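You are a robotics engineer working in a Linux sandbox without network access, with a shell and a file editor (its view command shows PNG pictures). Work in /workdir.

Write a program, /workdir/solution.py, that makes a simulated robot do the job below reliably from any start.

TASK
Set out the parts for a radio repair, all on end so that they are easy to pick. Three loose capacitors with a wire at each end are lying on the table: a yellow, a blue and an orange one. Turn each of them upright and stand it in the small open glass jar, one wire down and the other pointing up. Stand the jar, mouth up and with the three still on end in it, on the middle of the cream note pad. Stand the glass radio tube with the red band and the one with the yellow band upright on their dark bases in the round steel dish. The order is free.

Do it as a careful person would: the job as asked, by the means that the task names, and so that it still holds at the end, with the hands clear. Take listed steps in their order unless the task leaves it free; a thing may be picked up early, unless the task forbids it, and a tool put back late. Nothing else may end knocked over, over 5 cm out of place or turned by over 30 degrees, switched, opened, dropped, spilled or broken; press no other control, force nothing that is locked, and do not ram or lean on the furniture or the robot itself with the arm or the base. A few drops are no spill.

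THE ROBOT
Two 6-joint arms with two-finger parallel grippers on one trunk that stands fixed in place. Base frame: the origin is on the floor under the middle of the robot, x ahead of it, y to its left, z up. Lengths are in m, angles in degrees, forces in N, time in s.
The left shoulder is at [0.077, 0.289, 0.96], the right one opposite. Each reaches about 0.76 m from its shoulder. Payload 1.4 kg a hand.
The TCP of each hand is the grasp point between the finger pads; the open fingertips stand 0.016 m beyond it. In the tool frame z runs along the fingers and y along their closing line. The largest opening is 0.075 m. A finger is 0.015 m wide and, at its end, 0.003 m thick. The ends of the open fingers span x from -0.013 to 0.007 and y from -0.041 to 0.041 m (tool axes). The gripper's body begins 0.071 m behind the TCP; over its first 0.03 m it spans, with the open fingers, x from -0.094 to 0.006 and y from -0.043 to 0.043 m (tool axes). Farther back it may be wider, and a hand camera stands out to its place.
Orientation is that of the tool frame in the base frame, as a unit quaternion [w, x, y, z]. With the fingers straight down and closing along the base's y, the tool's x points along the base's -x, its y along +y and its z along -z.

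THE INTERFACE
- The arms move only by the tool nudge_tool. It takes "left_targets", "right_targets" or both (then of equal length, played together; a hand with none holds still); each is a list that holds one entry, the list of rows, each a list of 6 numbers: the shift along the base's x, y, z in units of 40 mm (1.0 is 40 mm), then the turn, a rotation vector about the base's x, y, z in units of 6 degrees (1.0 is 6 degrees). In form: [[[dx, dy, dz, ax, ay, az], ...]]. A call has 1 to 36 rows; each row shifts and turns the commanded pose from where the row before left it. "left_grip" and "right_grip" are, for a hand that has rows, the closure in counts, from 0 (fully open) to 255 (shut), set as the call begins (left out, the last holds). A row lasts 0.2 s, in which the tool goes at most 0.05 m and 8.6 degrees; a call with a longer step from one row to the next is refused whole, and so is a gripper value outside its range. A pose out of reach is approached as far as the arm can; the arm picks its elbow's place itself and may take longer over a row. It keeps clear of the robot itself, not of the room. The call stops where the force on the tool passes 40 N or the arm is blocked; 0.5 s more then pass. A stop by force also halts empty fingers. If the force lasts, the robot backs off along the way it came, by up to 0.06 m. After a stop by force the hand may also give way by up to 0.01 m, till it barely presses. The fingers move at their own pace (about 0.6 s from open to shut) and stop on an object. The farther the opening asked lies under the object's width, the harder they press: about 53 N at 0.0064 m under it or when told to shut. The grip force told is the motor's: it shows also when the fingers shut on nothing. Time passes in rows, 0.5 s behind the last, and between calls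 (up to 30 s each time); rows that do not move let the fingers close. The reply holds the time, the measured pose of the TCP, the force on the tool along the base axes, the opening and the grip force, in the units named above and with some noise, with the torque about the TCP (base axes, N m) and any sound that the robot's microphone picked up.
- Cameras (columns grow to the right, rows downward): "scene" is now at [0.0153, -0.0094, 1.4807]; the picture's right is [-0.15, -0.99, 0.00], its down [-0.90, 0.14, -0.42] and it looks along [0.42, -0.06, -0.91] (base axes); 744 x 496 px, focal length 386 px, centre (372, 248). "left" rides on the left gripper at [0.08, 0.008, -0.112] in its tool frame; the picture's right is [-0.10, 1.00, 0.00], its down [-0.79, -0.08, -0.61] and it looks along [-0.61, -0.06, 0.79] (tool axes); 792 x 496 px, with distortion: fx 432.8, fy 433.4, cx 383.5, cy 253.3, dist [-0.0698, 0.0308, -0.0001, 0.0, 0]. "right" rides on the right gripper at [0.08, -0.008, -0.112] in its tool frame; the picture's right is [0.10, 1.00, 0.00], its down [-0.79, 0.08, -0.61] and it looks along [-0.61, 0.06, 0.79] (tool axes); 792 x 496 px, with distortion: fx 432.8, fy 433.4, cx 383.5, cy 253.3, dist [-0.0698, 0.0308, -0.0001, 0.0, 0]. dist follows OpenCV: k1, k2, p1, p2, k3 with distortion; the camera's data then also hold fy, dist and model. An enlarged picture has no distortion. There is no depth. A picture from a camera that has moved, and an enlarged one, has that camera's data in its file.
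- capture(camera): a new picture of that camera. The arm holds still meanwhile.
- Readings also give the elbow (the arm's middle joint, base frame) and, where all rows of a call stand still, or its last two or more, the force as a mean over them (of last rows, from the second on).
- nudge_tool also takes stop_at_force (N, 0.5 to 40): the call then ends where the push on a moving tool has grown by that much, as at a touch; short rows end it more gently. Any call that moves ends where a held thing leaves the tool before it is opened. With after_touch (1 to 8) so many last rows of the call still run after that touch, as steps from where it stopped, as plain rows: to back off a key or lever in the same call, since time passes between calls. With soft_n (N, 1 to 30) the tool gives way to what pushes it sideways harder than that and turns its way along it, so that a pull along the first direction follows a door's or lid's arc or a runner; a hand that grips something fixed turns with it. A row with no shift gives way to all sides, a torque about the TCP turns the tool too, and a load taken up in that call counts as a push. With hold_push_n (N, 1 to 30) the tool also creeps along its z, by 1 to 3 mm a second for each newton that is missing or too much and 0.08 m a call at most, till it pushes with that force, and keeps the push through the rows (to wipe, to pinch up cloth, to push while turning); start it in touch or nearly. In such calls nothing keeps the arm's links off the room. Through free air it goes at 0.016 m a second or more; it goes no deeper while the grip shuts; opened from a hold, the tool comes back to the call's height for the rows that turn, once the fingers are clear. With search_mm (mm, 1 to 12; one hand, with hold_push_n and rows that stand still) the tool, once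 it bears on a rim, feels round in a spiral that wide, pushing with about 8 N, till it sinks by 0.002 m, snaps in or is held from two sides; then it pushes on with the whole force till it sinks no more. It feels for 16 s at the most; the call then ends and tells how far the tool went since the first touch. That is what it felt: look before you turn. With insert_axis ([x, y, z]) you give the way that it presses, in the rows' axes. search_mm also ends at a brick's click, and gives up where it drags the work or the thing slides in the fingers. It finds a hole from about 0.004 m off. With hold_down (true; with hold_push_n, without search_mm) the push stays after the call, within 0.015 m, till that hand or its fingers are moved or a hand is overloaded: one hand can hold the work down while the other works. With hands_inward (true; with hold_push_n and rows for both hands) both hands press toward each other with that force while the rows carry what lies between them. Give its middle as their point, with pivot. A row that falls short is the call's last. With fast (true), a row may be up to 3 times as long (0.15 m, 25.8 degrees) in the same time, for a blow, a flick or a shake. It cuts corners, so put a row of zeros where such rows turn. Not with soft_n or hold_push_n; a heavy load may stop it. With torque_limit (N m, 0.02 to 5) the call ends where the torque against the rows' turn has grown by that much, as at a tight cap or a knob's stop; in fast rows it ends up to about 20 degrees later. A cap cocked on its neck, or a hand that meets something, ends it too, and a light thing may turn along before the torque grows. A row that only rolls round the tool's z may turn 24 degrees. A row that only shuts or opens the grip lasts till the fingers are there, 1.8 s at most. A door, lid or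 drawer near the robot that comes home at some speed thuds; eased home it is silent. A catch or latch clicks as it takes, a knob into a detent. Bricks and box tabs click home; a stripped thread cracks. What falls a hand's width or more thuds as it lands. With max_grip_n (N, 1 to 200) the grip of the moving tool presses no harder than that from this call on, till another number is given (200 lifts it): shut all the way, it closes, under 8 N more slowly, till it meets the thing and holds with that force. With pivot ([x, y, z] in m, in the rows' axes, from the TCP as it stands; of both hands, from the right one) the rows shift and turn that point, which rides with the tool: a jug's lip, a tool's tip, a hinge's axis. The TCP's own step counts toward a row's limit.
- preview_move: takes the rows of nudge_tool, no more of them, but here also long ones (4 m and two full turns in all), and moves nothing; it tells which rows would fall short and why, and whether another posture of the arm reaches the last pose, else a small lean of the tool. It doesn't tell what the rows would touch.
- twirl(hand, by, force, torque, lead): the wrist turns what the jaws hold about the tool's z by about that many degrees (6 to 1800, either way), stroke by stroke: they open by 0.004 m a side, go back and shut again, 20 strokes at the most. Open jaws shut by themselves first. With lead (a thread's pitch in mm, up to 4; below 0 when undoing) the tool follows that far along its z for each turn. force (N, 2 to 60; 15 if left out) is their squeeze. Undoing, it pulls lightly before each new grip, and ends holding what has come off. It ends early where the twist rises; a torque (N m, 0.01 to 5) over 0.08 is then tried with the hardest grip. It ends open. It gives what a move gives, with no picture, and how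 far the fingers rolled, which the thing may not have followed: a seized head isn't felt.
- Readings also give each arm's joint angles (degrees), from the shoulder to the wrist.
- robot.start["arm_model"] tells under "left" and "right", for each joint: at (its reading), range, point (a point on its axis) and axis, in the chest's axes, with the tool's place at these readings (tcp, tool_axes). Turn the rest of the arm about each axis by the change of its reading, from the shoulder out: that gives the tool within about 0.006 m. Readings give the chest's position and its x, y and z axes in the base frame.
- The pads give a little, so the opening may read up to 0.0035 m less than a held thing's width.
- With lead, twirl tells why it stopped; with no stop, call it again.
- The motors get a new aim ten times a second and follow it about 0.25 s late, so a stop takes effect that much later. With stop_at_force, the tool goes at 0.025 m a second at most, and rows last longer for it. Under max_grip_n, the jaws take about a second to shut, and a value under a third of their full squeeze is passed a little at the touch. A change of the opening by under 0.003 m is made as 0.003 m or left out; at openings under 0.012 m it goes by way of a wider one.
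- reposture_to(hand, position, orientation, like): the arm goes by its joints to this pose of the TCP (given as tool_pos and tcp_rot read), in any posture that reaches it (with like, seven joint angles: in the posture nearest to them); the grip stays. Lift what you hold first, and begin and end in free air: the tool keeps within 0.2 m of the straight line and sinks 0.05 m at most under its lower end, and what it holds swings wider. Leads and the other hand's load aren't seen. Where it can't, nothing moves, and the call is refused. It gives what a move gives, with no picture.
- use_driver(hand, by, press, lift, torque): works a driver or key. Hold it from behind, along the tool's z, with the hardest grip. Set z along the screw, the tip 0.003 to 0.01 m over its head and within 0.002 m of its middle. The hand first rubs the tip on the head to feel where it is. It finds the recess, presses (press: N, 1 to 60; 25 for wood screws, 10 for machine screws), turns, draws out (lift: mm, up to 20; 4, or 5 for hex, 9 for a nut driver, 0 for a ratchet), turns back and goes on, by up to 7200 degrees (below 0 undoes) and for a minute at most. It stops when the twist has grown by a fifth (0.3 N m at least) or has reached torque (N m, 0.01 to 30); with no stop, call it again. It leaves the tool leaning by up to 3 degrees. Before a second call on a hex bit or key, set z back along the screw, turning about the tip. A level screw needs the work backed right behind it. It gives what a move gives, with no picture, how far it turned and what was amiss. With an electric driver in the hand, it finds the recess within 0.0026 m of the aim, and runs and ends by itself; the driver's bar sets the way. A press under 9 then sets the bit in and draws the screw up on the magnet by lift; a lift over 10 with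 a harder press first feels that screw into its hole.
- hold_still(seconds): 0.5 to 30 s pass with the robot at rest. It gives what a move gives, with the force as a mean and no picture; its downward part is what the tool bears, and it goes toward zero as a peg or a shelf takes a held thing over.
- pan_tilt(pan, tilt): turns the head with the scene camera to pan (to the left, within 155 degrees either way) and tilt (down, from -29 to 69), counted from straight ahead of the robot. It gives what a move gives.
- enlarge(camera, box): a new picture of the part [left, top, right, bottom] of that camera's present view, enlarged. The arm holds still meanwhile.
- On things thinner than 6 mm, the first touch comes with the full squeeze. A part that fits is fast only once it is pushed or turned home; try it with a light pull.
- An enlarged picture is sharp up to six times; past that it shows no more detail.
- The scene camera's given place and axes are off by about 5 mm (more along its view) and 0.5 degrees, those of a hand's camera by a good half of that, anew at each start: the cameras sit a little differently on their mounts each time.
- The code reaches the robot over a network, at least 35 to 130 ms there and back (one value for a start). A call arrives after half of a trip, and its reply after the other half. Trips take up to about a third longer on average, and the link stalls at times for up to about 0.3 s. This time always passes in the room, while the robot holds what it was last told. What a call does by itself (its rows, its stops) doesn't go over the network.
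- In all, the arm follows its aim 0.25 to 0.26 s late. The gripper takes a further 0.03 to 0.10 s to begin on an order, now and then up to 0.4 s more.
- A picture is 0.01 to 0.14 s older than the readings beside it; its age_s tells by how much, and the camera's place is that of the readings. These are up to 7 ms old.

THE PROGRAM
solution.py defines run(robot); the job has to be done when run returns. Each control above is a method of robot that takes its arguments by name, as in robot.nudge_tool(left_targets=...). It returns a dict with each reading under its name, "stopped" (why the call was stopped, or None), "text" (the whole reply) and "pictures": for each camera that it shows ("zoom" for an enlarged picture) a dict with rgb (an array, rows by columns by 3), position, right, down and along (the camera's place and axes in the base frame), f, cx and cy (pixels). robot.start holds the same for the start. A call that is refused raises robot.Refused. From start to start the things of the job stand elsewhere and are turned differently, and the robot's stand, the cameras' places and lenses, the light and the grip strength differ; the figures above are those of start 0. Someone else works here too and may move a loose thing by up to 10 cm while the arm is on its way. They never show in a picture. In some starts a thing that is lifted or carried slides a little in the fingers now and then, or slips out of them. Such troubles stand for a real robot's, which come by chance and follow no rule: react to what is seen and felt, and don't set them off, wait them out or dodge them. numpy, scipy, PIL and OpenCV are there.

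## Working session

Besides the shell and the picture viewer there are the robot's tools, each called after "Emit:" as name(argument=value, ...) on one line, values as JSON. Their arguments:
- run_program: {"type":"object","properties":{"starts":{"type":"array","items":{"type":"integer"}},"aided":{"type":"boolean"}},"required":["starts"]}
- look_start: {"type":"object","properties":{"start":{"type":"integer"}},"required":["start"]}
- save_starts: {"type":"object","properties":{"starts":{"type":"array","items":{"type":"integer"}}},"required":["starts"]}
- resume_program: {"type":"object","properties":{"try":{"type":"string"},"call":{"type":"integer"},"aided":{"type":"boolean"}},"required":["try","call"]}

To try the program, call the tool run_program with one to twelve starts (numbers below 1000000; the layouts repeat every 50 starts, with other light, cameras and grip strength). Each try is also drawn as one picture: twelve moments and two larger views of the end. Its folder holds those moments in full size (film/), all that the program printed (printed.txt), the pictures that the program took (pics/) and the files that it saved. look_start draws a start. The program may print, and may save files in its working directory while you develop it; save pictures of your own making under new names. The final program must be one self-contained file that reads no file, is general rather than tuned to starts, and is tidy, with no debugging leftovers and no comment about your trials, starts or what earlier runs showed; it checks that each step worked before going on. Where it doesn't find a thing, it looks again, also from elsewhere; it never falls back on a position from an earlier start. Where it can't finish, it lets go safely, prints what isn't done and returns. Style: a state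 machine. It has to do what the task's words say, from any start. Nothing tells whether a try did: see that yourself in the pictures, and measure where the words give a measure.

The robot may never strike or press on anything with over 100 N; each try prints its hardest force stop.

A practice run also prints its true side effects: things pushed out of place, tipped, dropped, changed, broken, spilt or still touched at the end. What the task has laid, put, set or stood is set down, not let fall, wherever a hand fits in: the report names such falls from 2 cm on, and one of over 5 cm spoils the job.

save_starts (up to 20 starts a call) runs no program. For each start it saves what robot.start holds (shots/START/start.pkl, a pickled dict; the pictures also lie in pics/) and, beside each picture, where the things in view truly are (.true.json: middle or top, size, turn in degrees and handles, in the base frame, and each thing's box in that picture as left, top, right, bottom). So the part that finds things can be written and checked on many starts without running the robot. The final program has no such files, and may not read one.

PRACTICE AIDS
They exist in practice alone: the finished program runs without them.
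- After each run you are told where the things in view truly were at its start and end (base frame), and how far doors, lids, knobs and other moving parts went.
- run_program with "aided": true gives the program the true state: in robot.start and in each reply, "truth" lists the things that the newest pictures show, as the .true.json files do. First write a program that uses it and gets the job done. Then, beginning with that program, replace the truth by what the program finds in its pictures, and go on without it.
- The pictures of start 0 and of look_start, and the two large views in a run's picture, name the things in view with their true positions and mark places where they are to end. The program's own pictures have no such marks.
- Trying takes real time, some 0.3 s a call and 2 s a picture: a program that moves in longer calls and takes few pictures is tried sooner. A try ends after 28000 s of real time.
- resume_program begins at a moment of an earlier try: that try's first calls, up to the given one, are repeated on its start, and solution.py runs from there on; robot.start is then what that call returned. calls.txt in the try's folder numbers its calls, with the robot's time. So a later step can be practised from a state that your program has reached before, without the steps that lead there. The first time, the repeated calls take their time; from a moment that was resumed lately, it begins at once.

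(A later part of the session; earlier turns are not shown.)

```bash
cd /workdir && ls -la src dev && cat src/a_geometry.py src/b_shapes.py
```

```text
dev:
total 116
drwxr-xr-x 2 agent agent 4096 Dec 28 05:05 .
drwxr-xr-x 8 agent agent 4096 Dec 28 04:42 ..
-rw-r--r-- 1 agent agent 4122 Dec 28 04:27 base.py
-rw-r--r-- 1 agent agent 5218 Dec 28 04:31 calib.py
-rw-r--r-- 1 agent agent 2120 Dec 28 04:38 col.py
-rw-r--r-- 1 agent agent 1936 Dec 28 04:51 fing.py
-rw-r--r-- 1 agent agent 2023 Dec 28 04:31 fit1.py
-rw-r--r-- 1 agent agent 1055 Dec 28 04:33 fric.py
-rw-r--r-- 1 agent agent 1537 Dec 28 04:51 lib.py
-rw-r--r-- 1 agent agent  603 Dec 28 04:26 mont.py
-rw-r--r-- 1 agent agent 2089 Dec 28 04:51 off1.py
-rw-r--r-- 1 agent agent 1437 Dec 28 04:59 off10.py
-rw-r--r-- 1 agent agent 1288 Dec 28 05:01 off11.py
-rw-r--r-- 1 agent agent  636 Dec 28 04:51 off2.py
-rw-r--r-- 1 agent agent 1789 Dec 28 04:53 off3.py
-rw-r--r-- 1 agent agent 1975 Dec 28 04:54 off4.py
-rw-r--r-- 1 agent agent  496 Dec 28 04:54 off5.py
-rw-r--r-- 1 agent agent 2588 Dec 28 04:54 off6.py
-rw-r--r-- 1 agent agent 1053 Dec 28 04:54 off7.py
-rw-r--r-- 1 agent agent  914 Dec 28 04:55 off8.py
-rw-r--r-- 1 agent agent 1157 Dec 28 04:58 off9.py
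-rw-r--r-- 1 agent agent 2415 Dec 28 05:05 plan1.py
-rw-r--r-- 1 agent agent  846 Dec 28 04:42 t1.py
-rw-r--r-- 1 agent agent 1574 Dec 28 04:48 t2.py
-rw-r--r-- 1 agent agent 1064 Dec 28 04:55 t3.py
-rw-r--r-- 1 agent agent 1456 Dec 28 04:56 t4.py
-rw-r--r-- 1 agent agent  643 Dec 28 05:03 t5.py

src:
total 96
drwxr-xr-x 2 agent agent  4096 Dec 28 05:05 .
drwxr-xr-x 8 agent agent  4096 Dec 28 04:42 ..
-rw-r--r-- 1 agent agent  7934 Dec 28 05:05 a_geometry.py
-rw-r--r-- 1 agent agent  5264 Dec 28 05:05 b_shapes.py
-rw-r--r-- 1 agent agent  6983 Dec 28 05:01 c_views.py
-rw-r--r-- 1 agent agent 13293 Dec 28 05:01 d_world.py
-rw-r--r-- 1 agent agent  8968 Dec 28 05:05 e_survey.py
-rw-r--r-- 1 agent agent  4885 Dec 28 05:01 f_arm.py
-rw-r--r-- 1 agent agent  5694 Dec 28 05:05 g_bench.py
-rw-r--r-- 1 agent agent 17511 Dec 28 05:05 h_plan.py
"""Sets out the parts for a radio repair.

Two radio tubes are stood in the steel dish, the glass jar is stood on the middle of the note
pad, and three capacitors are turned upright and stood in the jar.

The program is a state machine (see Job). The head camera surveys the bench, the hand cameras
refine what it found, and one Kalman filter (see World) estimates both the places of the things
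and the errors of the arms and cameras. After each thing the bench is surveyed anew, and the
next step is chosen from what is seen there.
"""
import itertools
from dataclasses import dataclass
from functools import cached_property

import cv2
import numpy as np
from scipy.linalg import block_diag
from scipy.spatial import ConvexHull, cKDTree
from scipy.spatial.transform import Rotation

MM = 0.001
DEG = np.pi / 180
UP = np.array([0.0, 0.0, 1.0])
TABLE = 0.76
SIDES = {"left": 1, "right": -1}


class Setback(Exception):
    """A step did not work; the job goes on from a new look at the bench."""


# ---------------------------------------------------------------- geometry

def turn(vector):
    return cv2.Rodrigues(np.asarray(vector, float))[0]


def turn_vector(matrix):
    return Rotation.from_matrix(matrix).as_rotvec()


def unit(vector):
    return vector / (np.linalg.norm(vector, axis=-1, keepdims=True) + 1e-12)


def level(heading):
    """The level unit vector with this heading."""
    return np.array([np.cos(heading), np.sin(heading), 0.0])


def heading_of(vector):
    return np.arctan2(vector[1], vector[0])


def wrap(angle):
    return (angle + np.pi) % (2 * np.pi) - np.pi


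def angle_between(a, b):
    return np.arccos(np.clip(unit(a) @ unit(b), -1, 1))


def flat_distance(a, b):
    return np.linalg.norm((a - b)[..., :2], axis=-1)


def axes_along(z, towards=(1.0, 0.3, 0.2)):
    """Axes whose third one is z and whose first one faces `towards`."""
    z = unit(np.asarray(z, float))
    y = unit(np.cross(z, towards))
    return np.column_stack([np.cross(y, z), y, z])


def hand_axes(heading, tilt=0.0, lean=0.0):
    """Tool axes: fingers down, tilted to point along the heading, then leant to its left."""
    return turn(UP * heading) @ turn([lean, 0, 0]) @ turn([0, -tilt, 0]) @ np.diag([-1.0, 1.0, -1.0])


@dataclass(frozen=True)
class Pose:
    p: np.ndarray
    R: np.ndarray

    def __matmul__(self, other):
        return Pose(self.p + self.R @ other.p, self.R @ other.R)

    def inverse(self):
        return Pose(-self.R.T @ self.p, self.R.T)

    def apply(self, points):
        return np.asarray(points) @ self.R.T + self.p

    def shifted(self, shift):
        return Pose(self.p + shift, self.R)

    def line_to(self, other, step=10 * MM, step_angle=3 * DEG):
        """Evenly spaced poses on the straight way to the other pose, this one left out."""
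        way, twist = other.p - self.p, turn_vector(other.R @ self.R.T)
        count = int(max(np.linalg.norm(way) / step, np.linalg.norm(twist) / step_angle)) + 1
        return [Pose(self.p + way * t, turn(twist * t) @ self.R) for t in np.arange(1, count + 1) / count]

    @property
    def axis(self):
        return self.R[:, 2]


def pose_from(position, *axes):
    return Pose(np.array(position, float), Rotation.from_matrix(np.column_stack(axes)).as_matrix())


class Convex:
    """A convex solid."""

    def __init__(self, points):
        self.points = points
        planes = np.unique(ConvexHull(points).equations.round(7), axis=0)
        self.normals, self.offsets = planes[:, :3], planes[:, 3]

    def distance(self, points):
        """A lower bound of the distance to each point; below zero inside."""
        return (points @ self.normals.T + self.offsets).max(axis=-1)

    def hides(self, eye, points, margin=0.0):
        """Whether the solid lies between the eye and each point."""
        start = self.normals @ eye + self.offsets - margin
        rate = (points - eye) @ self.normals.T + 1e-12
        crossing = -start / rate
        enter = np.where(rate < 0, crossing, 0.0).max(axis=1)
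        leave = np.where(rate > 0, crossing, 1.0).min(axis=1)
        return np.maximum(enter, 0.0) < np.minimum(leave, 1.0)


def rings(profile, count=24):
    """Points on a body of revolution about z, from its (height, radius) pairs."""
    angle = np.arange(count) * 2 * np.pi / count
    return np.vstack([np.column_stack([r * np.cos(angle), r * np.sin(angle), np.full(count, z)])
                      for z, r in profile])


def box(xs, ys, zs):
    return np.array(list(itertools.product(xs, ys, zs)), float)


# ---------------------------------------------------------------- the arms

class Chain:
    """Kinematics of an arm: base yaw, three pitch joints, wrist yaw and roll."""

    MARGIN = 4 * DEG
    LEAST_BEND = 17 * DEG

    def __init__(self, model, chest):
        self.moving = [i for i, (low, high) in enumerate(model["range"]) if low < high]
        self.at = np.radians(model["at"])[self.moving]
        self.limits = np.radians(model["range"])[self.moving]
        self.points = chest.apply(np.array(model["point"])[self.moving])
        self.axes = unit(np.array(model["axis"])[self.moving] @ chest.R.T)
        self.tool = chest @ pose_from(model["tcp"], *model["tool_axes"])

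        base, shoulder, elbow, wrist, yaw_point, roll_point = self.points
        centre = roll_point + self.axes[5] * ((yaw_point - roll_point) @ self.axes[5])
        self.centre_in_tool = self.tool.inverse().apply(centre)
        self.shoulder = np.array([flat_distance(shoulder, base), shoulder[2]])
        self.links = [np.linalg.norm(b - a) for a, b in ((shoulder, elbow), (elbow, wrist), (wrist, centre))]
        self.signs = np.ones(6)
        self.zero = self._angles(self.tool)
        nudged = self._angles(self.forward(self.at + DEG)[0])
        self.signs = np.sign(wrap(nudged - self.zero))

    def forward(self, q):
        """The tool's pose, the joints' places and the Jacobian."""
        link, axes, points = Pose(np.zeros(3), np.eye(3)), [], []
        for point, axis, angle in zip(self.points, self.axes, q - self.at):
            axes.append(link.R @ axis)
            points.append(link.apply(point))
            rotation = turn(axis * angle)
            link = link @ Pose(point - rotation @ point, rotation)
        tool, axes, points = link @ self.tool, np.array(axes), np.array(points)
        return tool, points, np.vstack([np.cross(axes, tool.p - points).T, axes.T])

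    def _angles(self, pose):
        upper, fore, hand = self.links
        centre = pose.apply(self.centre_in_tool) - self.points[0] * [1, 1, 0]
        heading = heading_of(centre)
        x, _, z = (turn(-UP * heading) @ pose.R).T
        pitch = np.arctan2(z[0], -z[2])
        out = np.hypot(centre[0], centre[1]) - hand * np.sin(pitch) - self.shoulder[0]
        up = centre[2] + hand * np.cos(pitch) - self.shoulder[1]
        cosine = (out ** 2 + up ** 2 - upper ** 2 - fore ** 2) / (2 * upper * fore)
        if abs(cosine) > np.cos(self.LEAST_BEND / 2):
            return None
        bend = np.arccos(cosine)
        rise = np.arctan2(up, out) + np.arctan2(fore * np.sin(bend), upper + fore * np.cos(bend))
        normal = np.array([-np.cos(pitch), 0, -np.sin(pitch)])
        roll = np.arctan2(np.cross(normal, x) @ z, normal @ x)
        return np.array([heading, rise, bend, pitch - rise + bend, np.arcsin(z[1]), roll])

    def inverse(self, pose):
        """The joint angles for a pose, limits aside, or None where it is too far."""
        angles = self._angles(pose)
        return None if angles is None else self.at + self.signs * wrap(angles - self.zero)

    def room(self, q):
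        """How far a posture is from the nearest limit or from the stretched elbow."""
        bend = self.zero[2] + self.signs[2] * (q[2] - self.at[2])
        to_limits = np.minimum(q - self.limits[:, 0], self.limits[:, 1] - q).min()
        return min(to_limits - self.MARGIN, bend - self.LEAST_BEND)


# ---------------------------------------------------------------- shapes

OPEN = 75 * MM
FINGER = MM * np.array([
    (6.5, 0, 16), (-6.5, 0, 16), (6.5, 3.5, 16), (-6.5, 3.5, 16), (-66, 0, -44), (-94, 0, -60),
    (-94, 24, -62), (6.5, 0, -65), (6.5, 24, -62)])
FINGERTIP = MM * np.array([
    (6, 0.8, 16), (-5, 0.8, 16.3), (6, 3, 15.2), (-27.6, 0.8, -8), (6, 7.6, -10)])
FINGER_SOLID = Convex(FINGER)
HAND_SOLIDS = [
    Convex(MM * box((-94, 6), (-55, 55), (-95, -63))),
    Convex(MM * box((-94, -12), (-32, 32), (-145, -95))),
    Convex(MM * box((-105, 15), (-55, 55), (-215, -135))),
    Convex(MM * np.vstack([box((68, 98), (-23, 23), (-137, -107)), box((-15,), (-20, 20), (-137, -112))])),
]


def on_finger(points, side, width):
    """Takes points of one finger's frame to the tool frame."""
    return (points + [0, width / 2, 0]) * [1, side, 1]


def from_finger(points, side, width):
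    return points * [1, side, 1] - [0, width / 2, 0]


@dataclass(frozen=True, eq=False)
class Feature:
    """What a picture shows of a thing: the outline of a convex part, a thin line or a rim."""
    style: str
    colour: str
    contrast: float
    points: np.ndarray
    width: float = 0.0
    doubt: float = 0.3 * MM
    behind: Convex = None
    telling: bool = True


@dataclass(eq=False)
class Thing:
    """One of the things of the job. Its z axis is its axis of symmetry."""
    name: str
    kind: str
    colour: str
    features: list
    profile: np.ndarray
    frame: np.ndarray = None
    holder: str = None

    @property
    def width(self):
        return 2 * self.profile[:, 1].max()

    @cached_property
    def sections(self):
        """The profile's (height, radius) pairs, a few millimetres apart."""
        steps = np.r_[0, np.cumsum(np.linalg.norm(np.diff(self.profile, axis=0), axis=1))]
        spots = np.union1d(steps, np.arange(0, steps[-1], 3 * MM + self.width / 20))
        return np.column_stack([np.interp(spots, steps, column) for column in self.profile.T])

    @cached_property
    def surface(self):
        if self.kind == "pad":
            return box(np.linspace(-0.5, 0.5, 16), np.linspace(-0.5, 0.5, 12), (1,)) * PAD_SIZE
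        return np.vstack([rings([(z, r)], 1 + int(r / (0.8 * MM))) for z, r in self.sections])

    def distance(self, points):
        """How far each point, given in the thing's frame, is from it; below zero inside."""
        along = np.abs(points[:, 2:] - self.sections[:, 0])
        across = np.hypot(points[:, :1], points[:, 1:2]) - self.sections[:, 1]
        return np.where(along < 2 * MM, across, np.hypot(along, np.maximum(across, 0))).min(axis=1)


def circle(height, radius):
    points = rings([(height, radius)], 48)
    return np.vstack([points, points[:1]])


WIRE_END = 46.5 * MM
JAR_HEIGHT, JAR_NECK, JAR_FLOOR = 52 * MM, 18 * MM, 4 * MM
JAR_RING = (41 * MM, 21.5 * MM)
PAD_SIZE = MM * np.array([127, 90, 4])
DISH_RIM = (41 * MM, 73 * MM)
DISH_FLOOR = (14 * MM, 63 * MM)


def capacitor(colour, half_profile):
    half = MM * np.array(half_profile, float)
    body = np.vstack([half[::-1] * [-1, 1], half])
    wires = [Feature("line", "grey", 0.12, np.outer([half[-1, 0] + 4 * MM, WIRE_END - MM], end * UP),
                     width=MM, doubt=0.2 * MM, behind=Convex(rings(body, 12)), telling=False)
             for end in (-1, 1)]
    profile = np.vstack([(-WIRE_END, 0), (body[0, 0], 0), body, (body[-1, 0], 0), (WIRE_END, 0)])
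    return Thing(f"{colour} capacitor", "capacitor", colour,
                 [Feature("outline", colour, 0.35, rings(body))] + wires, profile)


def tube(colour, height):
    profile = MM * np.array([(0, 13), (22, 13), (36, 16), (52, 16), (height - 26, 11), (height - 15, 11),
                             (height - 8, 4), (height, 4)], float)
    features = [
        Feature("outline", "dark", 0.25, rings(MM * np.array([(0, 13), (22, 13)])),
                behind=Convex(rings(profile[1:] + [0, MM / 2], 12))),
        Feature("outline", colour, 0.3, rings(MM * np.array([(24, 14), (35, 16)])), doubt=MM,
                behind=Convex(rings(np.vstack([MM * np.array([36, 16.5]), profile[3:]]), 12))),
        Feature("outline", "yellow", 0.35, rings(MM * np.array([(height - 8, 3.65), (height, 3.65)]))),
    ]
    return Thing(f"tube with the {colour} band", "tube", colour, features, profile)


def things_of_the_job():
    jar_profile = MM * np.array([(0, 22), (4, 24.5), (32, 24.5), (42, 23), (44, 20.5), (52, 20.5)])
    jar_ring = Feature("line", "olive", 0.04, circle(*JAR_RING), width=3.5 * MM)
    pad_edge = Feature("outline", "cream", 0.05, box((-0.5, 0.5), (-0.5, 0.5), (0, 1)) * PAD_SIZE)
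    dish_profile = MM * np.array([(14, 63), (42, 71), (42, 75), (0, 67)])
    dish_rim = Feature("rim", "grey", 0.15, circle(*DISH_RIM), doubt=1.5 * MM)
    return [
        capacitor("blue", [(14, 6), (15, 5)]),
        capacitor("orange", [(10, 7), (13.5, 6.1), (16, 3.6), (17, 1)]),
        capacitor("yellow", [(11.5, 5), (13, 4), (13.5, 2.5)]),
        Thing("jar", "jar", "olive", [jar_ring], jar_profile),
        tube("red", 85),
        tube("yellow", 95),
        Thing("note pad", "pad", "cream", [pad_edge], np.array([(0, 0), (PAD_SIZE[2], 0)])),
        Thing("dish", "dish", "grey", [dish_rim], dish_profile),
    ]
```

```bash
cd /workdir && cat src/c_views.py src/d_world.py
```

```text
# ---------------------------------------------------------------- pictures

HUES = {"blue": (215, 30), "orange": (21, 15), "red": (5, 15), "yellow": (48, 19)}


@dataclass
class Marks:
    """Points along a feature, with their pixels and the normals of the feature there."""
    feature: Feature
    points: np.ndarray
    pixels: np.ndarray
    normals: np.ndarray
    scale: float
    share: float


def camera_of(picture):
    return pose_from(picture["position"], picture["right"], picture["down"], picture["along"])


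class View:
    """A picture, balanced so that the bench is white, and its camera as the robot tells it."""

    def __init__(self, picture, white):
        self.camera = camera_of(picture)
        self.focal = np.array([picture["f"], picture.get("fy") or picture["f"]])
        self.centre = np.array([picture["cx"], picture["cy"]]) - 0.5
        self.radial = np.zeros(2) if picture.get("dist") is None else np.array(picture["dist"][:2])
        rgb = cv2.GaussianBlur(picture["rgb"].astype(np.float32), (0, 0), 0.7)
        self.rgb = np.minimum(rgb / white, 255 / white.max()).astype(np.float32)
        self.rgb /= np.percentile(self.rgb[::4, ::4, 1], 80)
        self.size = np.array(rgb.shape[1::-1])
        self.fields = {}
        self.side = self.posture = self.width = None

    def field(self, colour):
        """How much of a colour each pixel has."""
        if colour not in self.fields:
            red, green, blue = cv2.split(self.rgb)
            if colour in HUES:
                hue, saturation, value = cv2.split(cv2.cvtColor(self.rgb, cv2.COLOR_RGB2HSV))
                off = ((hue - HUES[colour][0] + 180) % 360 - 180) / HUES[colour][1]
                amount = np.exp(-off ** 4) * saturation * value / (value + 0.15)
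            elif colour == "olive":
                amount = np.minimum(green - blue, 0.25 * (green - blue) + 3 * (green - red))
                amount = np.clip(cv2.GaussianBlur(amount, (0, 0), 0.8), -0.02, 0.2)
            elif colour == "cream":
                amount = np.clip((red + green - 2 * blue) / (red + green + 0.3), -0.02, 0.11)
            elif colour == "dark":
                amount = 1 - np.minimum(red / 2 + green / 2, 0.7)
            else:
                amount = green
            self.fields[colour] = amount.astype(np.float32)
        return self.fields[colour]

    def project(self, local):
        """The pixels of points given in the camera's frame; far off for those not ahead."""
        ahead = local[..., 2:] > np.maximum(0.02, 0.6 * np.hypot(local[..., :1], local[..., 1:2]))
        flat = np.where(ahead, local[..., :2] / np.maximum(local[..., 2:], 0.02), 3.0)
        square = (flat ** 2).sum(axis=-1, keepdims=True)
        return self.centre + self.focal * flat * (1 + square * (self.radial[0] + square * self.radial[1]))

    def contains(self, pixels, border=3):
        return ((pixels > border) & (pixels < self.size - 1 - border)).all(axis=-1)

    def sample(self, colour, pixels):
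        return cv2.remap(self.field(colour), pixels.astype(np.float32), None, cv2.INTER_LINEAR,
                         borderMode=cv2.BORDER_REPLICATE)

    def trace(self, feature, pose, hidden):
        """The visible marks of a feature whose thing has this pose in the camera's frame."""
        local = pose.apply(feature.points)
        corners = self.project(local)
        if corners.max() > 3 * self.size[0]:
            return None
        order = np.arange(len(corners))
        if feature.style == "outline":
            order = cv2.convexHull(corners.astype(np.float32), returnPoints=False).ravel()
            order = np.append(order, order[0])
        sides = np.diff(corners[order], axis=0)
        lengths = np.r_[0, np.cumsum(np.linalg.norm(sides, axis=1))]
        count = int(np.clip(lengths[-1] / 5, 6, 48))
        spots = (np.arange(count) + 0.5) / count * lengths[-1]
        points = np.column_stack([np.interp(spots, lengths, column) for column in feature.points[order].T])
        normals = unit(sides[np.maximum(np.searchsorted(lengths, spots) - 1, 0)][:, ::-1] * [1, -1])
        pixels = self.project(pose.apply(points))
        seen = self.contains(pixels) & ~hidden(points)
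        if feature.behind is not None:
            seen &= ~feature.behind.hides(pose.inverse().p, points)
        if seen.sum() < 3:
            return None
        return Marks(feature, points[seen], pixels[seen], normals[seen],
                     self.focal[0] / local[:, 2].mean(), seen.mean())

    def response(self, marks, shifts, slack):
        """How well the picture fits each mark at each shift; 1 is a clear fit."""
        feature = marks.feature
        at = marks.pixels[:, None] + shifts
        across = marks.normals[:, None] * (slack + 0.6 * feature.width * marks.scale)
        inner, outer = self.sample(feature.colour, at - across), self.sample(feature.colour, at + across)
        if feature.style == "outline":
            fit = inner - outer
        elif feature.style == "rim":
            fit = np.abs(inner - outer)
        else:
            core = marks.normals[:, None] * 0.25 * feature.width * marks.scale
            fit = (self.sample(feature.colour, at - core) + self.sample(feature.colour, at + core)
                   - inner - outer) / 2
            if feature.colour == "grey":
                fit = np.abs(fit)
            fit = fit - np.abs(inner - outer) / 4
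        return fit / feature.contrast * self.contains(at)

    def offsets(self, marks, shift, reach):
        """How far along its normal each mark truly lies, and whether it was found."""
        steps = np.arange(-reach, reach + 0.1, 0.25)
        fit = self.response(marks, shift + steps[:, None] * marks.normals[:, None], 1.3)
        best = (fit * (1 - 0.4 * (steps / reach) ** 2)).argmax(axis=1)
        rows = np.arange(len(best))
        peak = fit[rows, best]
        top = np.maximum(fit - 0.7 * peak[:, None], 0) * (np.abs(steps - steps[best, None]) < 3)
        found = (peak > 0.5) & (best > 0) & (best < len(steps) - 1)
        return top @ steps / (top.sum(axis=1) + 1e-9) + marks.normals @ shift, found


def stitched(left, right):
    """One picture from two enlargements that lie side by side, at the exposure of the darker."""
    ratio = np.median(left["rgb"][:, -3:].mean(axis=(1, 2)) / (right["rgb"][:, :3].mean(axis=(1, 2)) + 1e-3))
    parts = [left["rgb"] * min(1.0, 1 / ratio), right["rgb"] * min(1.0, ratio)]
    return {**left, "rgb": np.hstack(parts)}


def white_of(pictures):
    """A camera's colour cast, from the bright and plain pixels of its pictures."""
    pixels = np.vstack([cv2.blur(picture["rgb"], (3, 3))[::4, ::4].reshape(-1, 3) for picture in pictures])
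    pixels = pixels[pixels.max(axis=1) < 248].astype(float)
    bright = pixels[pixels[:, 1] >= np.percentile(pixels[:, 1], 75)]
    casts = bright / bright[:, 1:2]
    near = np.abs(casts - np.median(casts, axis=0)).max(axis=1) < 0.03
    return casts[near].mean(axis=0)


# ---------------------------------------------------------------- the estimate

@dataclass(frozen=True)
class Posture:
    """Joint angles as read, and the side (-1 to 1) of each joint's play that they lie on."""
    q: np.ndarray
    play: np.ndarray


def cross_matrix(v):
    return np.array([[0, -v[2], v[1]], [v[2], 0, -v[0]], [-v[1], v[0], 0]])


def carried(rate, lever):
    """The twist of a point of a rigid body, from that of a point `lever` before it."""
    return np.vstack([rate[:3] - cross_matrix(lever) @ rate[3:], rate[3:]])


class World:
    """A Kalman filter over the poses of the things and the errors of arms and cameras."""

    DRIFT = DEG * np.array([0.05, 0.08, 0.08, 0.12, 0.12, 0.12])
    DRIFT_WAY = 40 * DEG
    ARM_ERRORS = {
        "zero": DEG * np.array([0.7, 0.7, 0.7, 2.5, 2.0, 2.7]),
        "sag": DEG * np.array([0.0, 0.6, 0.6, 1.0, 1.0, 0.0]),
        "lash": DEG * np.array([0.0, 0.0, 0.0, 0.2, 0.2, 0.0]),
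        "play": DEG * np.array([0.12, 0.04, 0.04, 0.05, 0.05, 0.1]),
        "drift": DRIFT,
        "base": MM * np.array([11.0, 5.0, 6.0]),
        "mount": np.r_[2 * MM, 2 * MM, 3 * MM, np.full(3, 0.35 * DEG)],
    }
    HEAD_ERROR = np.r_[5 * MM, 5 * MM, 10 * MM, np.full(3, 0.6 * DEG)]

    def __init__(self, chains, mounts, things):
        self.chains, self.mounts = chains, mounts
        sizes = {"head": 6, **{thing: 6 for thing in things}}
        sizes.update({(side, name): len(spread) for side in SIDES for name, spread in self.ARM_ERRORS.items()})
        ends = np.cumsum(list(sizes.values()))
        self.blocks = {key: slice(end - size, end) for (key, size), end in zip(sizes.items(), ends)}
        self.x, self.P = np.zeros(ends[-1]), np.zeros((ends[-1], ends[-1]))
        self.last_q = {side: chains[side].at for side in SIDES}
        self._reset("head", 0.0, np.diag(self.HEAD_ERROR))
        for side in SIDES:
            self.forget_arm(side)

    def __getitem__(self, key):
        return self.x[self.blocks[key]]

    def _reset(self, key, value, root):
        block = self.blocks[key]
        self.x[block] = value
        self.P[block, :] = self.P[:, block] = 0.0
        self.P[block, block] = root @ root.T

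    def forget_arm(self, side):
        for name, spread in self.ARM_ERRORS.items():
            self._reset((side, name), 0.0, np.diag(spread))

    def put(self, thing, pose, spread, axes=np.eye(3), holder=None):
        """Starts a thing's estimate anew; `spread` is its doubt along and about the axes."""
        thing.frame, thing.holder = pose.R, holder
        self._reset(thing, np.r_[pose.p, 0, 0, 0], np.kron(np.eye(2), axes) * spread)

    def loosen(self, key, spread):
        block = self.blocks[key]
        self.P[block, block] += np.diag(np.square(spread))

    def pose(self, thing):
        """A thing's pose on the bench or, while it is held, in the tool frame."""
        return Pose(self[thing][:3].copy(), turn(self[thing][3:]) @ thing.frame)

    # -- arms and cameras

    def _joint_terms(self, side, posture):
        tool, _, jacobian = self.chains[side].forward(posture.q)
        weight_at = tool.R @ [-0.03, 0.0, -0.09]
        load = -carried(jacobian, weight_at)[2] / 0.3
        return {"zero": np.ones(6), "sag": load, "lash": np.tanh(load / 0.03), "play": posture.play,
                "drift": np.ones(6)}

    def _joint_errors(self, side, terms):
        return sum(term * self[side, name] for name, term in terms.items())

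    def tool_and_rate(self, side, posture):
        """Where the tool truly is, and how that changes with the state."""
        terms = self._joint_terms(side, posture)
        pose, _, jacobian = self.chains[side].forward(posture.q + self._joint_errors(side, terms))
        rate = np.zeros((6, len(self.x)))
        for name, term in terms.items():
            rate[:, self.blocks[side, name]] = jacobian * term
        rate[:3, self.blocks[side, "base"]] = np.eye(3)
        return pose.shifted(self[side, "base"]), rate

    def tool(self, side, posture):
        return self.tool_and_rate(side, posture)[0]

    def joints_for(self, side, pose, play=np.zeros(6)):
        """The readings at which the tool truly has this pose, or None."""
        q = self.chains[side].inverse(pose.shifted(-self[side, "base"]))
        if q is None:
            return None
        return q - self._joint_errors(side, self._joint_terms(side, Posture(q - self[side, "zero"], play)))

    def camera(self, view):
        """Where a view's camera truly was, and how that changes with the state."""
        if view.side is None:
            key, given, rate = "head", view.camera, np.zeros((6, len(self.x)))
        else:
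            tool, rate = self.tool_and_rate(view.side, view.posture)
            key, given = (view.side, "mount"), tool @ self.mounts[view.side]
            rate = carried(rate, given.p - tool.p)
        rate[:, self.blocks[key]] = np.kron(np.eye(2), given.R)
        return given @ Pose(self[key][:3], turn(self[key][3:])), rate

    def drift(self, side, q):
        """What the arm's model leaves out changes with the posture."""
        keep = np.exp(-np.linalg.norm(q - self.last_q[side]) / self.DRIFT_WAY - 0.02)
        block = self.blocks[side, "drift"]
        self.x[block] *= keep
        self.P[block, :] *= keep
        self.P[:, block] *= keep
        self.P[block, block] += np.diag(self.DRIFT ** 2) * (1 - keep ** 2)
        self.last_q[side] = q

    def correct(self, prior, residuals, rates, noise):
        """One step of the iterated filter; returns how unlikely the prior makes the new state."""
        x, P = prior
        inverse = np.linalg.inv(rates @ P @ rates.T + noise)
        pull = rates.T @ inverse @ (residuals + rates @ (self.x - x))
        self.x = x + P @ pull
        self.P = P - P @ rates.T @ inverse @ rates @ P
        self.P = (self.P + self.P.T) / 2
        return pull @ P @ pull

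    def snapshot(self):
        return self.x.copy(), self.P.copy()

    def restore(self, snapshot):
        self.x, self.P = (part.copy() for part in snapshot)


class Sighting:
    """Matches the things of the world with one view, and corrects the world by it."""

    GOOD = 0.5
    SURPRISING = 25

    def __init__(self, world, view):
        self.world, self.view = world, view
        self.surprise = 0.0
        self._aim()

    def _aim(self):
        self.camera, self.camera_rate = self.world.camera(self.view)
        if self.view.side:
            self.tool, self.tool_rate = self.world.tool_and_rate(self.view.side, self.view.posture)

    def _placed(self, thing):
        """A thing's pose and its rate; None stands for the gripper itself."""
        if thing is None:
            return self.tool, self.tool_rate
        pose, rate, axes = self.world.pose(thing), np.zeros_like(self.camera_rate), np.eye(3)
        if thing.holder:
            rate, axes = carried(self.tool_rate, self.tool.R @ pose.p), self.tool.R
            pose = self.tool @ pose
        rate[:, self.world.blocks[thing]] = np.kron(np.eye(2), axes)
        return pose, rate

    def _behind_hand(self, points):
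        if not self.view.side:
            return np.zeros(len(points), bool)
        to_tool, width = self.tool.inverse(), self.view.width
        eye, points = to_tool.apply(self.camera.p), to_tool.apply(points)
        hidden = HAND_SOLIDS[0].hides(eye, points, 3 * MM)
        for side in (-1, 1):
            hidden |= FINGER_SOLID.hides(from_finger(eye, side, width), from_finger(points, side, width), MM)
        return hidden

    def marks(self, thing, pose):
        if thing is None:
            features = [Feature("outline", "dark", 0.2, on_finger(FINGERTIP, side, self.view.width))
                        for side in (-1, 1)]
            hidden = lambda points: points[:, 2] < -3 * MM
        else:
            features = thing.features
            hidden = lambda points: self._behind_hand(pose.apply(points))
        traced = (self.view.trace(feature, self.camera.inverse() @ pose, hidden) for feature in features)
        return [marks for marks in traced if marks is not None]

    def _pixel_rates(self, points, pose, rate):
        """How the pixels of a thing's points change with the state."""
        places = pose.apply(points)
        x, y, z = self.camera.inverse().apply(places).T
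        zero = np.zeros(len(z))
        by_place = np.stack([np.column_stack([1 / z, zero, -x / z ** 2]),
                             np.column_stack([zero, 1 / z, -y / z ** 2])], axis=1)
        by_place = self.view.focal[0] * by_place @ self.camera.R.T
        return (by_place @ (rate[:3] - self.camera_rate[:3])
                + np.cross((places - pose.p)[:, None], by_place) @ rate[3:]
                - np.cross((places - self.camera.p)[:, None], by_place) @ self.camera_rate[3:])

    def best_shift(self, traced, shifts, costs=0.0, slack=2.5):
        """The shift at which the telling marks fit best, and how well."""
        fits = [np.clip(self.view.response(marks, shifts, slack), -0.5, 1.2).mean(axis=0) * marks.share
                for marks in traced if marks.feature.telling]
        scores = np.sum(fits, axis=0) / sum(marks.share for marks in traced if marks.feature.telling)
        best = np.argmax(scores - costs)
        return shifts[best], scores[best]

    def shows(self, thing, traced):
        """Whether enough of a thing should be in sight to judge it."""
        shares = [marks.share for marks in traced if marks.feature.telling]
        return sum(shares) > (0.55 if thing is None or not thing.holder else 0.2)

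    def search(self, thing):
        """Looks for a thing as far around its expected place as the doubt reaches."""
        pose, rate = self._placed(thing)
        traced = self.marks(thing, pose)
        if not self.shows(thing, traced):
            return None, None
        rates = self._pixel_rates(traced[0].points.mean(axis=0, keepdims=True), pose, rate)[0]
        doubt = rates @ self.world.P @ rates.T + np.eye(2) * 1.5 ** 2
        reach = np.minimum(3.5 * np.sqrt(np.diag(doubt)), 150)
        step = max(1.0, reach.max() / 60)
        shifts = np.stack(np.meshgrid(*(np.arange(-r, r, step) for r in reach)), axis=-1).reshape(-1, 2)
        distances = np.einsum("ij,jk,ik->i", shifts, np.linalg.inv(doubt), shifts)
        inside = distances < 3.5 ** 2
        return self.best_shift(traced, shifts[inside], 0.015 * distances[inside], 2.0 + step / 2)

    def fit(self, shifts, prior):
        """Fits the state to the marks of these things, each of which lies off by its shift."""
        for stage, reach in enumerate((7, 4, 3)):
            residuals, rates, noises = [], [], []
            for thing, shift in shifts.items():
                pose, rate = self._placed(thing)
                shift = shift if stage == 0 else np.zeros(2)
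                for marks in self.marks(thing, pose):
                    offsets, found = self.view.offsets(marks, shift, reach)
                    if found.sum() < 3:
                        continue
                    offsets, normals = offsets[found], marks.normals[found]
                    misfits = offsets - normals @ shift
                    misfits -= np.median(misfits)
                    common = 0.3 + marks.feature.doubt * marks.scale
                    swell = 0.0 if marks.feature.style == "line" else 2 * common
                    noises.append(np.diag(1 + (misfits / (reach / 4)) ** 2) + swell ** 2
                                  + common ** 2 * normals @ normals.T)
                    residuals.append(offsets)
                    rates.append(np.einsum("ij,ijk->ik", normals,
                                           self._pixel_rates(marks.points[found], pose, rate)))
            if residuals:
                self.surprise = self.world.correct(prior, np.concatenate(residuals), np.vstack(rates),
                                                   block_diag(*noises))
                self._aim()

    def _match_once(self, things):
        self._aim()
        prior, found, missed = self.world.snapshot(), [], []
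        for thing in things:
            shift, score = self.search(thing)
            if score is None:
                continue
            if score < self.GOOD:
                missed.append(thing)
                continue
            self.fit({**{other: np.zeros(2) for other in found}, thing: shift}, prior)
            found.append(thing)
        return found, missed

    def match(self, things):
        """Returns the things that were found, and those that should have been but were not."""
        side = self.view.side
        if side is None:
            return self._match_once(things)
        self.world.drift(side, self.view.posture.q)
        before = self.world.snapshot()
        found, missed = self._match_once(things)
        if missed or self.surprise > self.SURPRISING:
            first, surprised = self.world.snapshot(), self.surprise > self.SURPRISING
            self.world.restore(before)
            self.world.loosen((side, "drift"), 6 * World.DRIFT)
            found_now, missed_now = self._match_once(things)
            if len(found_now) + surprised > len(found):
                return found_now, missed_now
            self.world.restore(first)
            self._aim()
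        return found, missed
```

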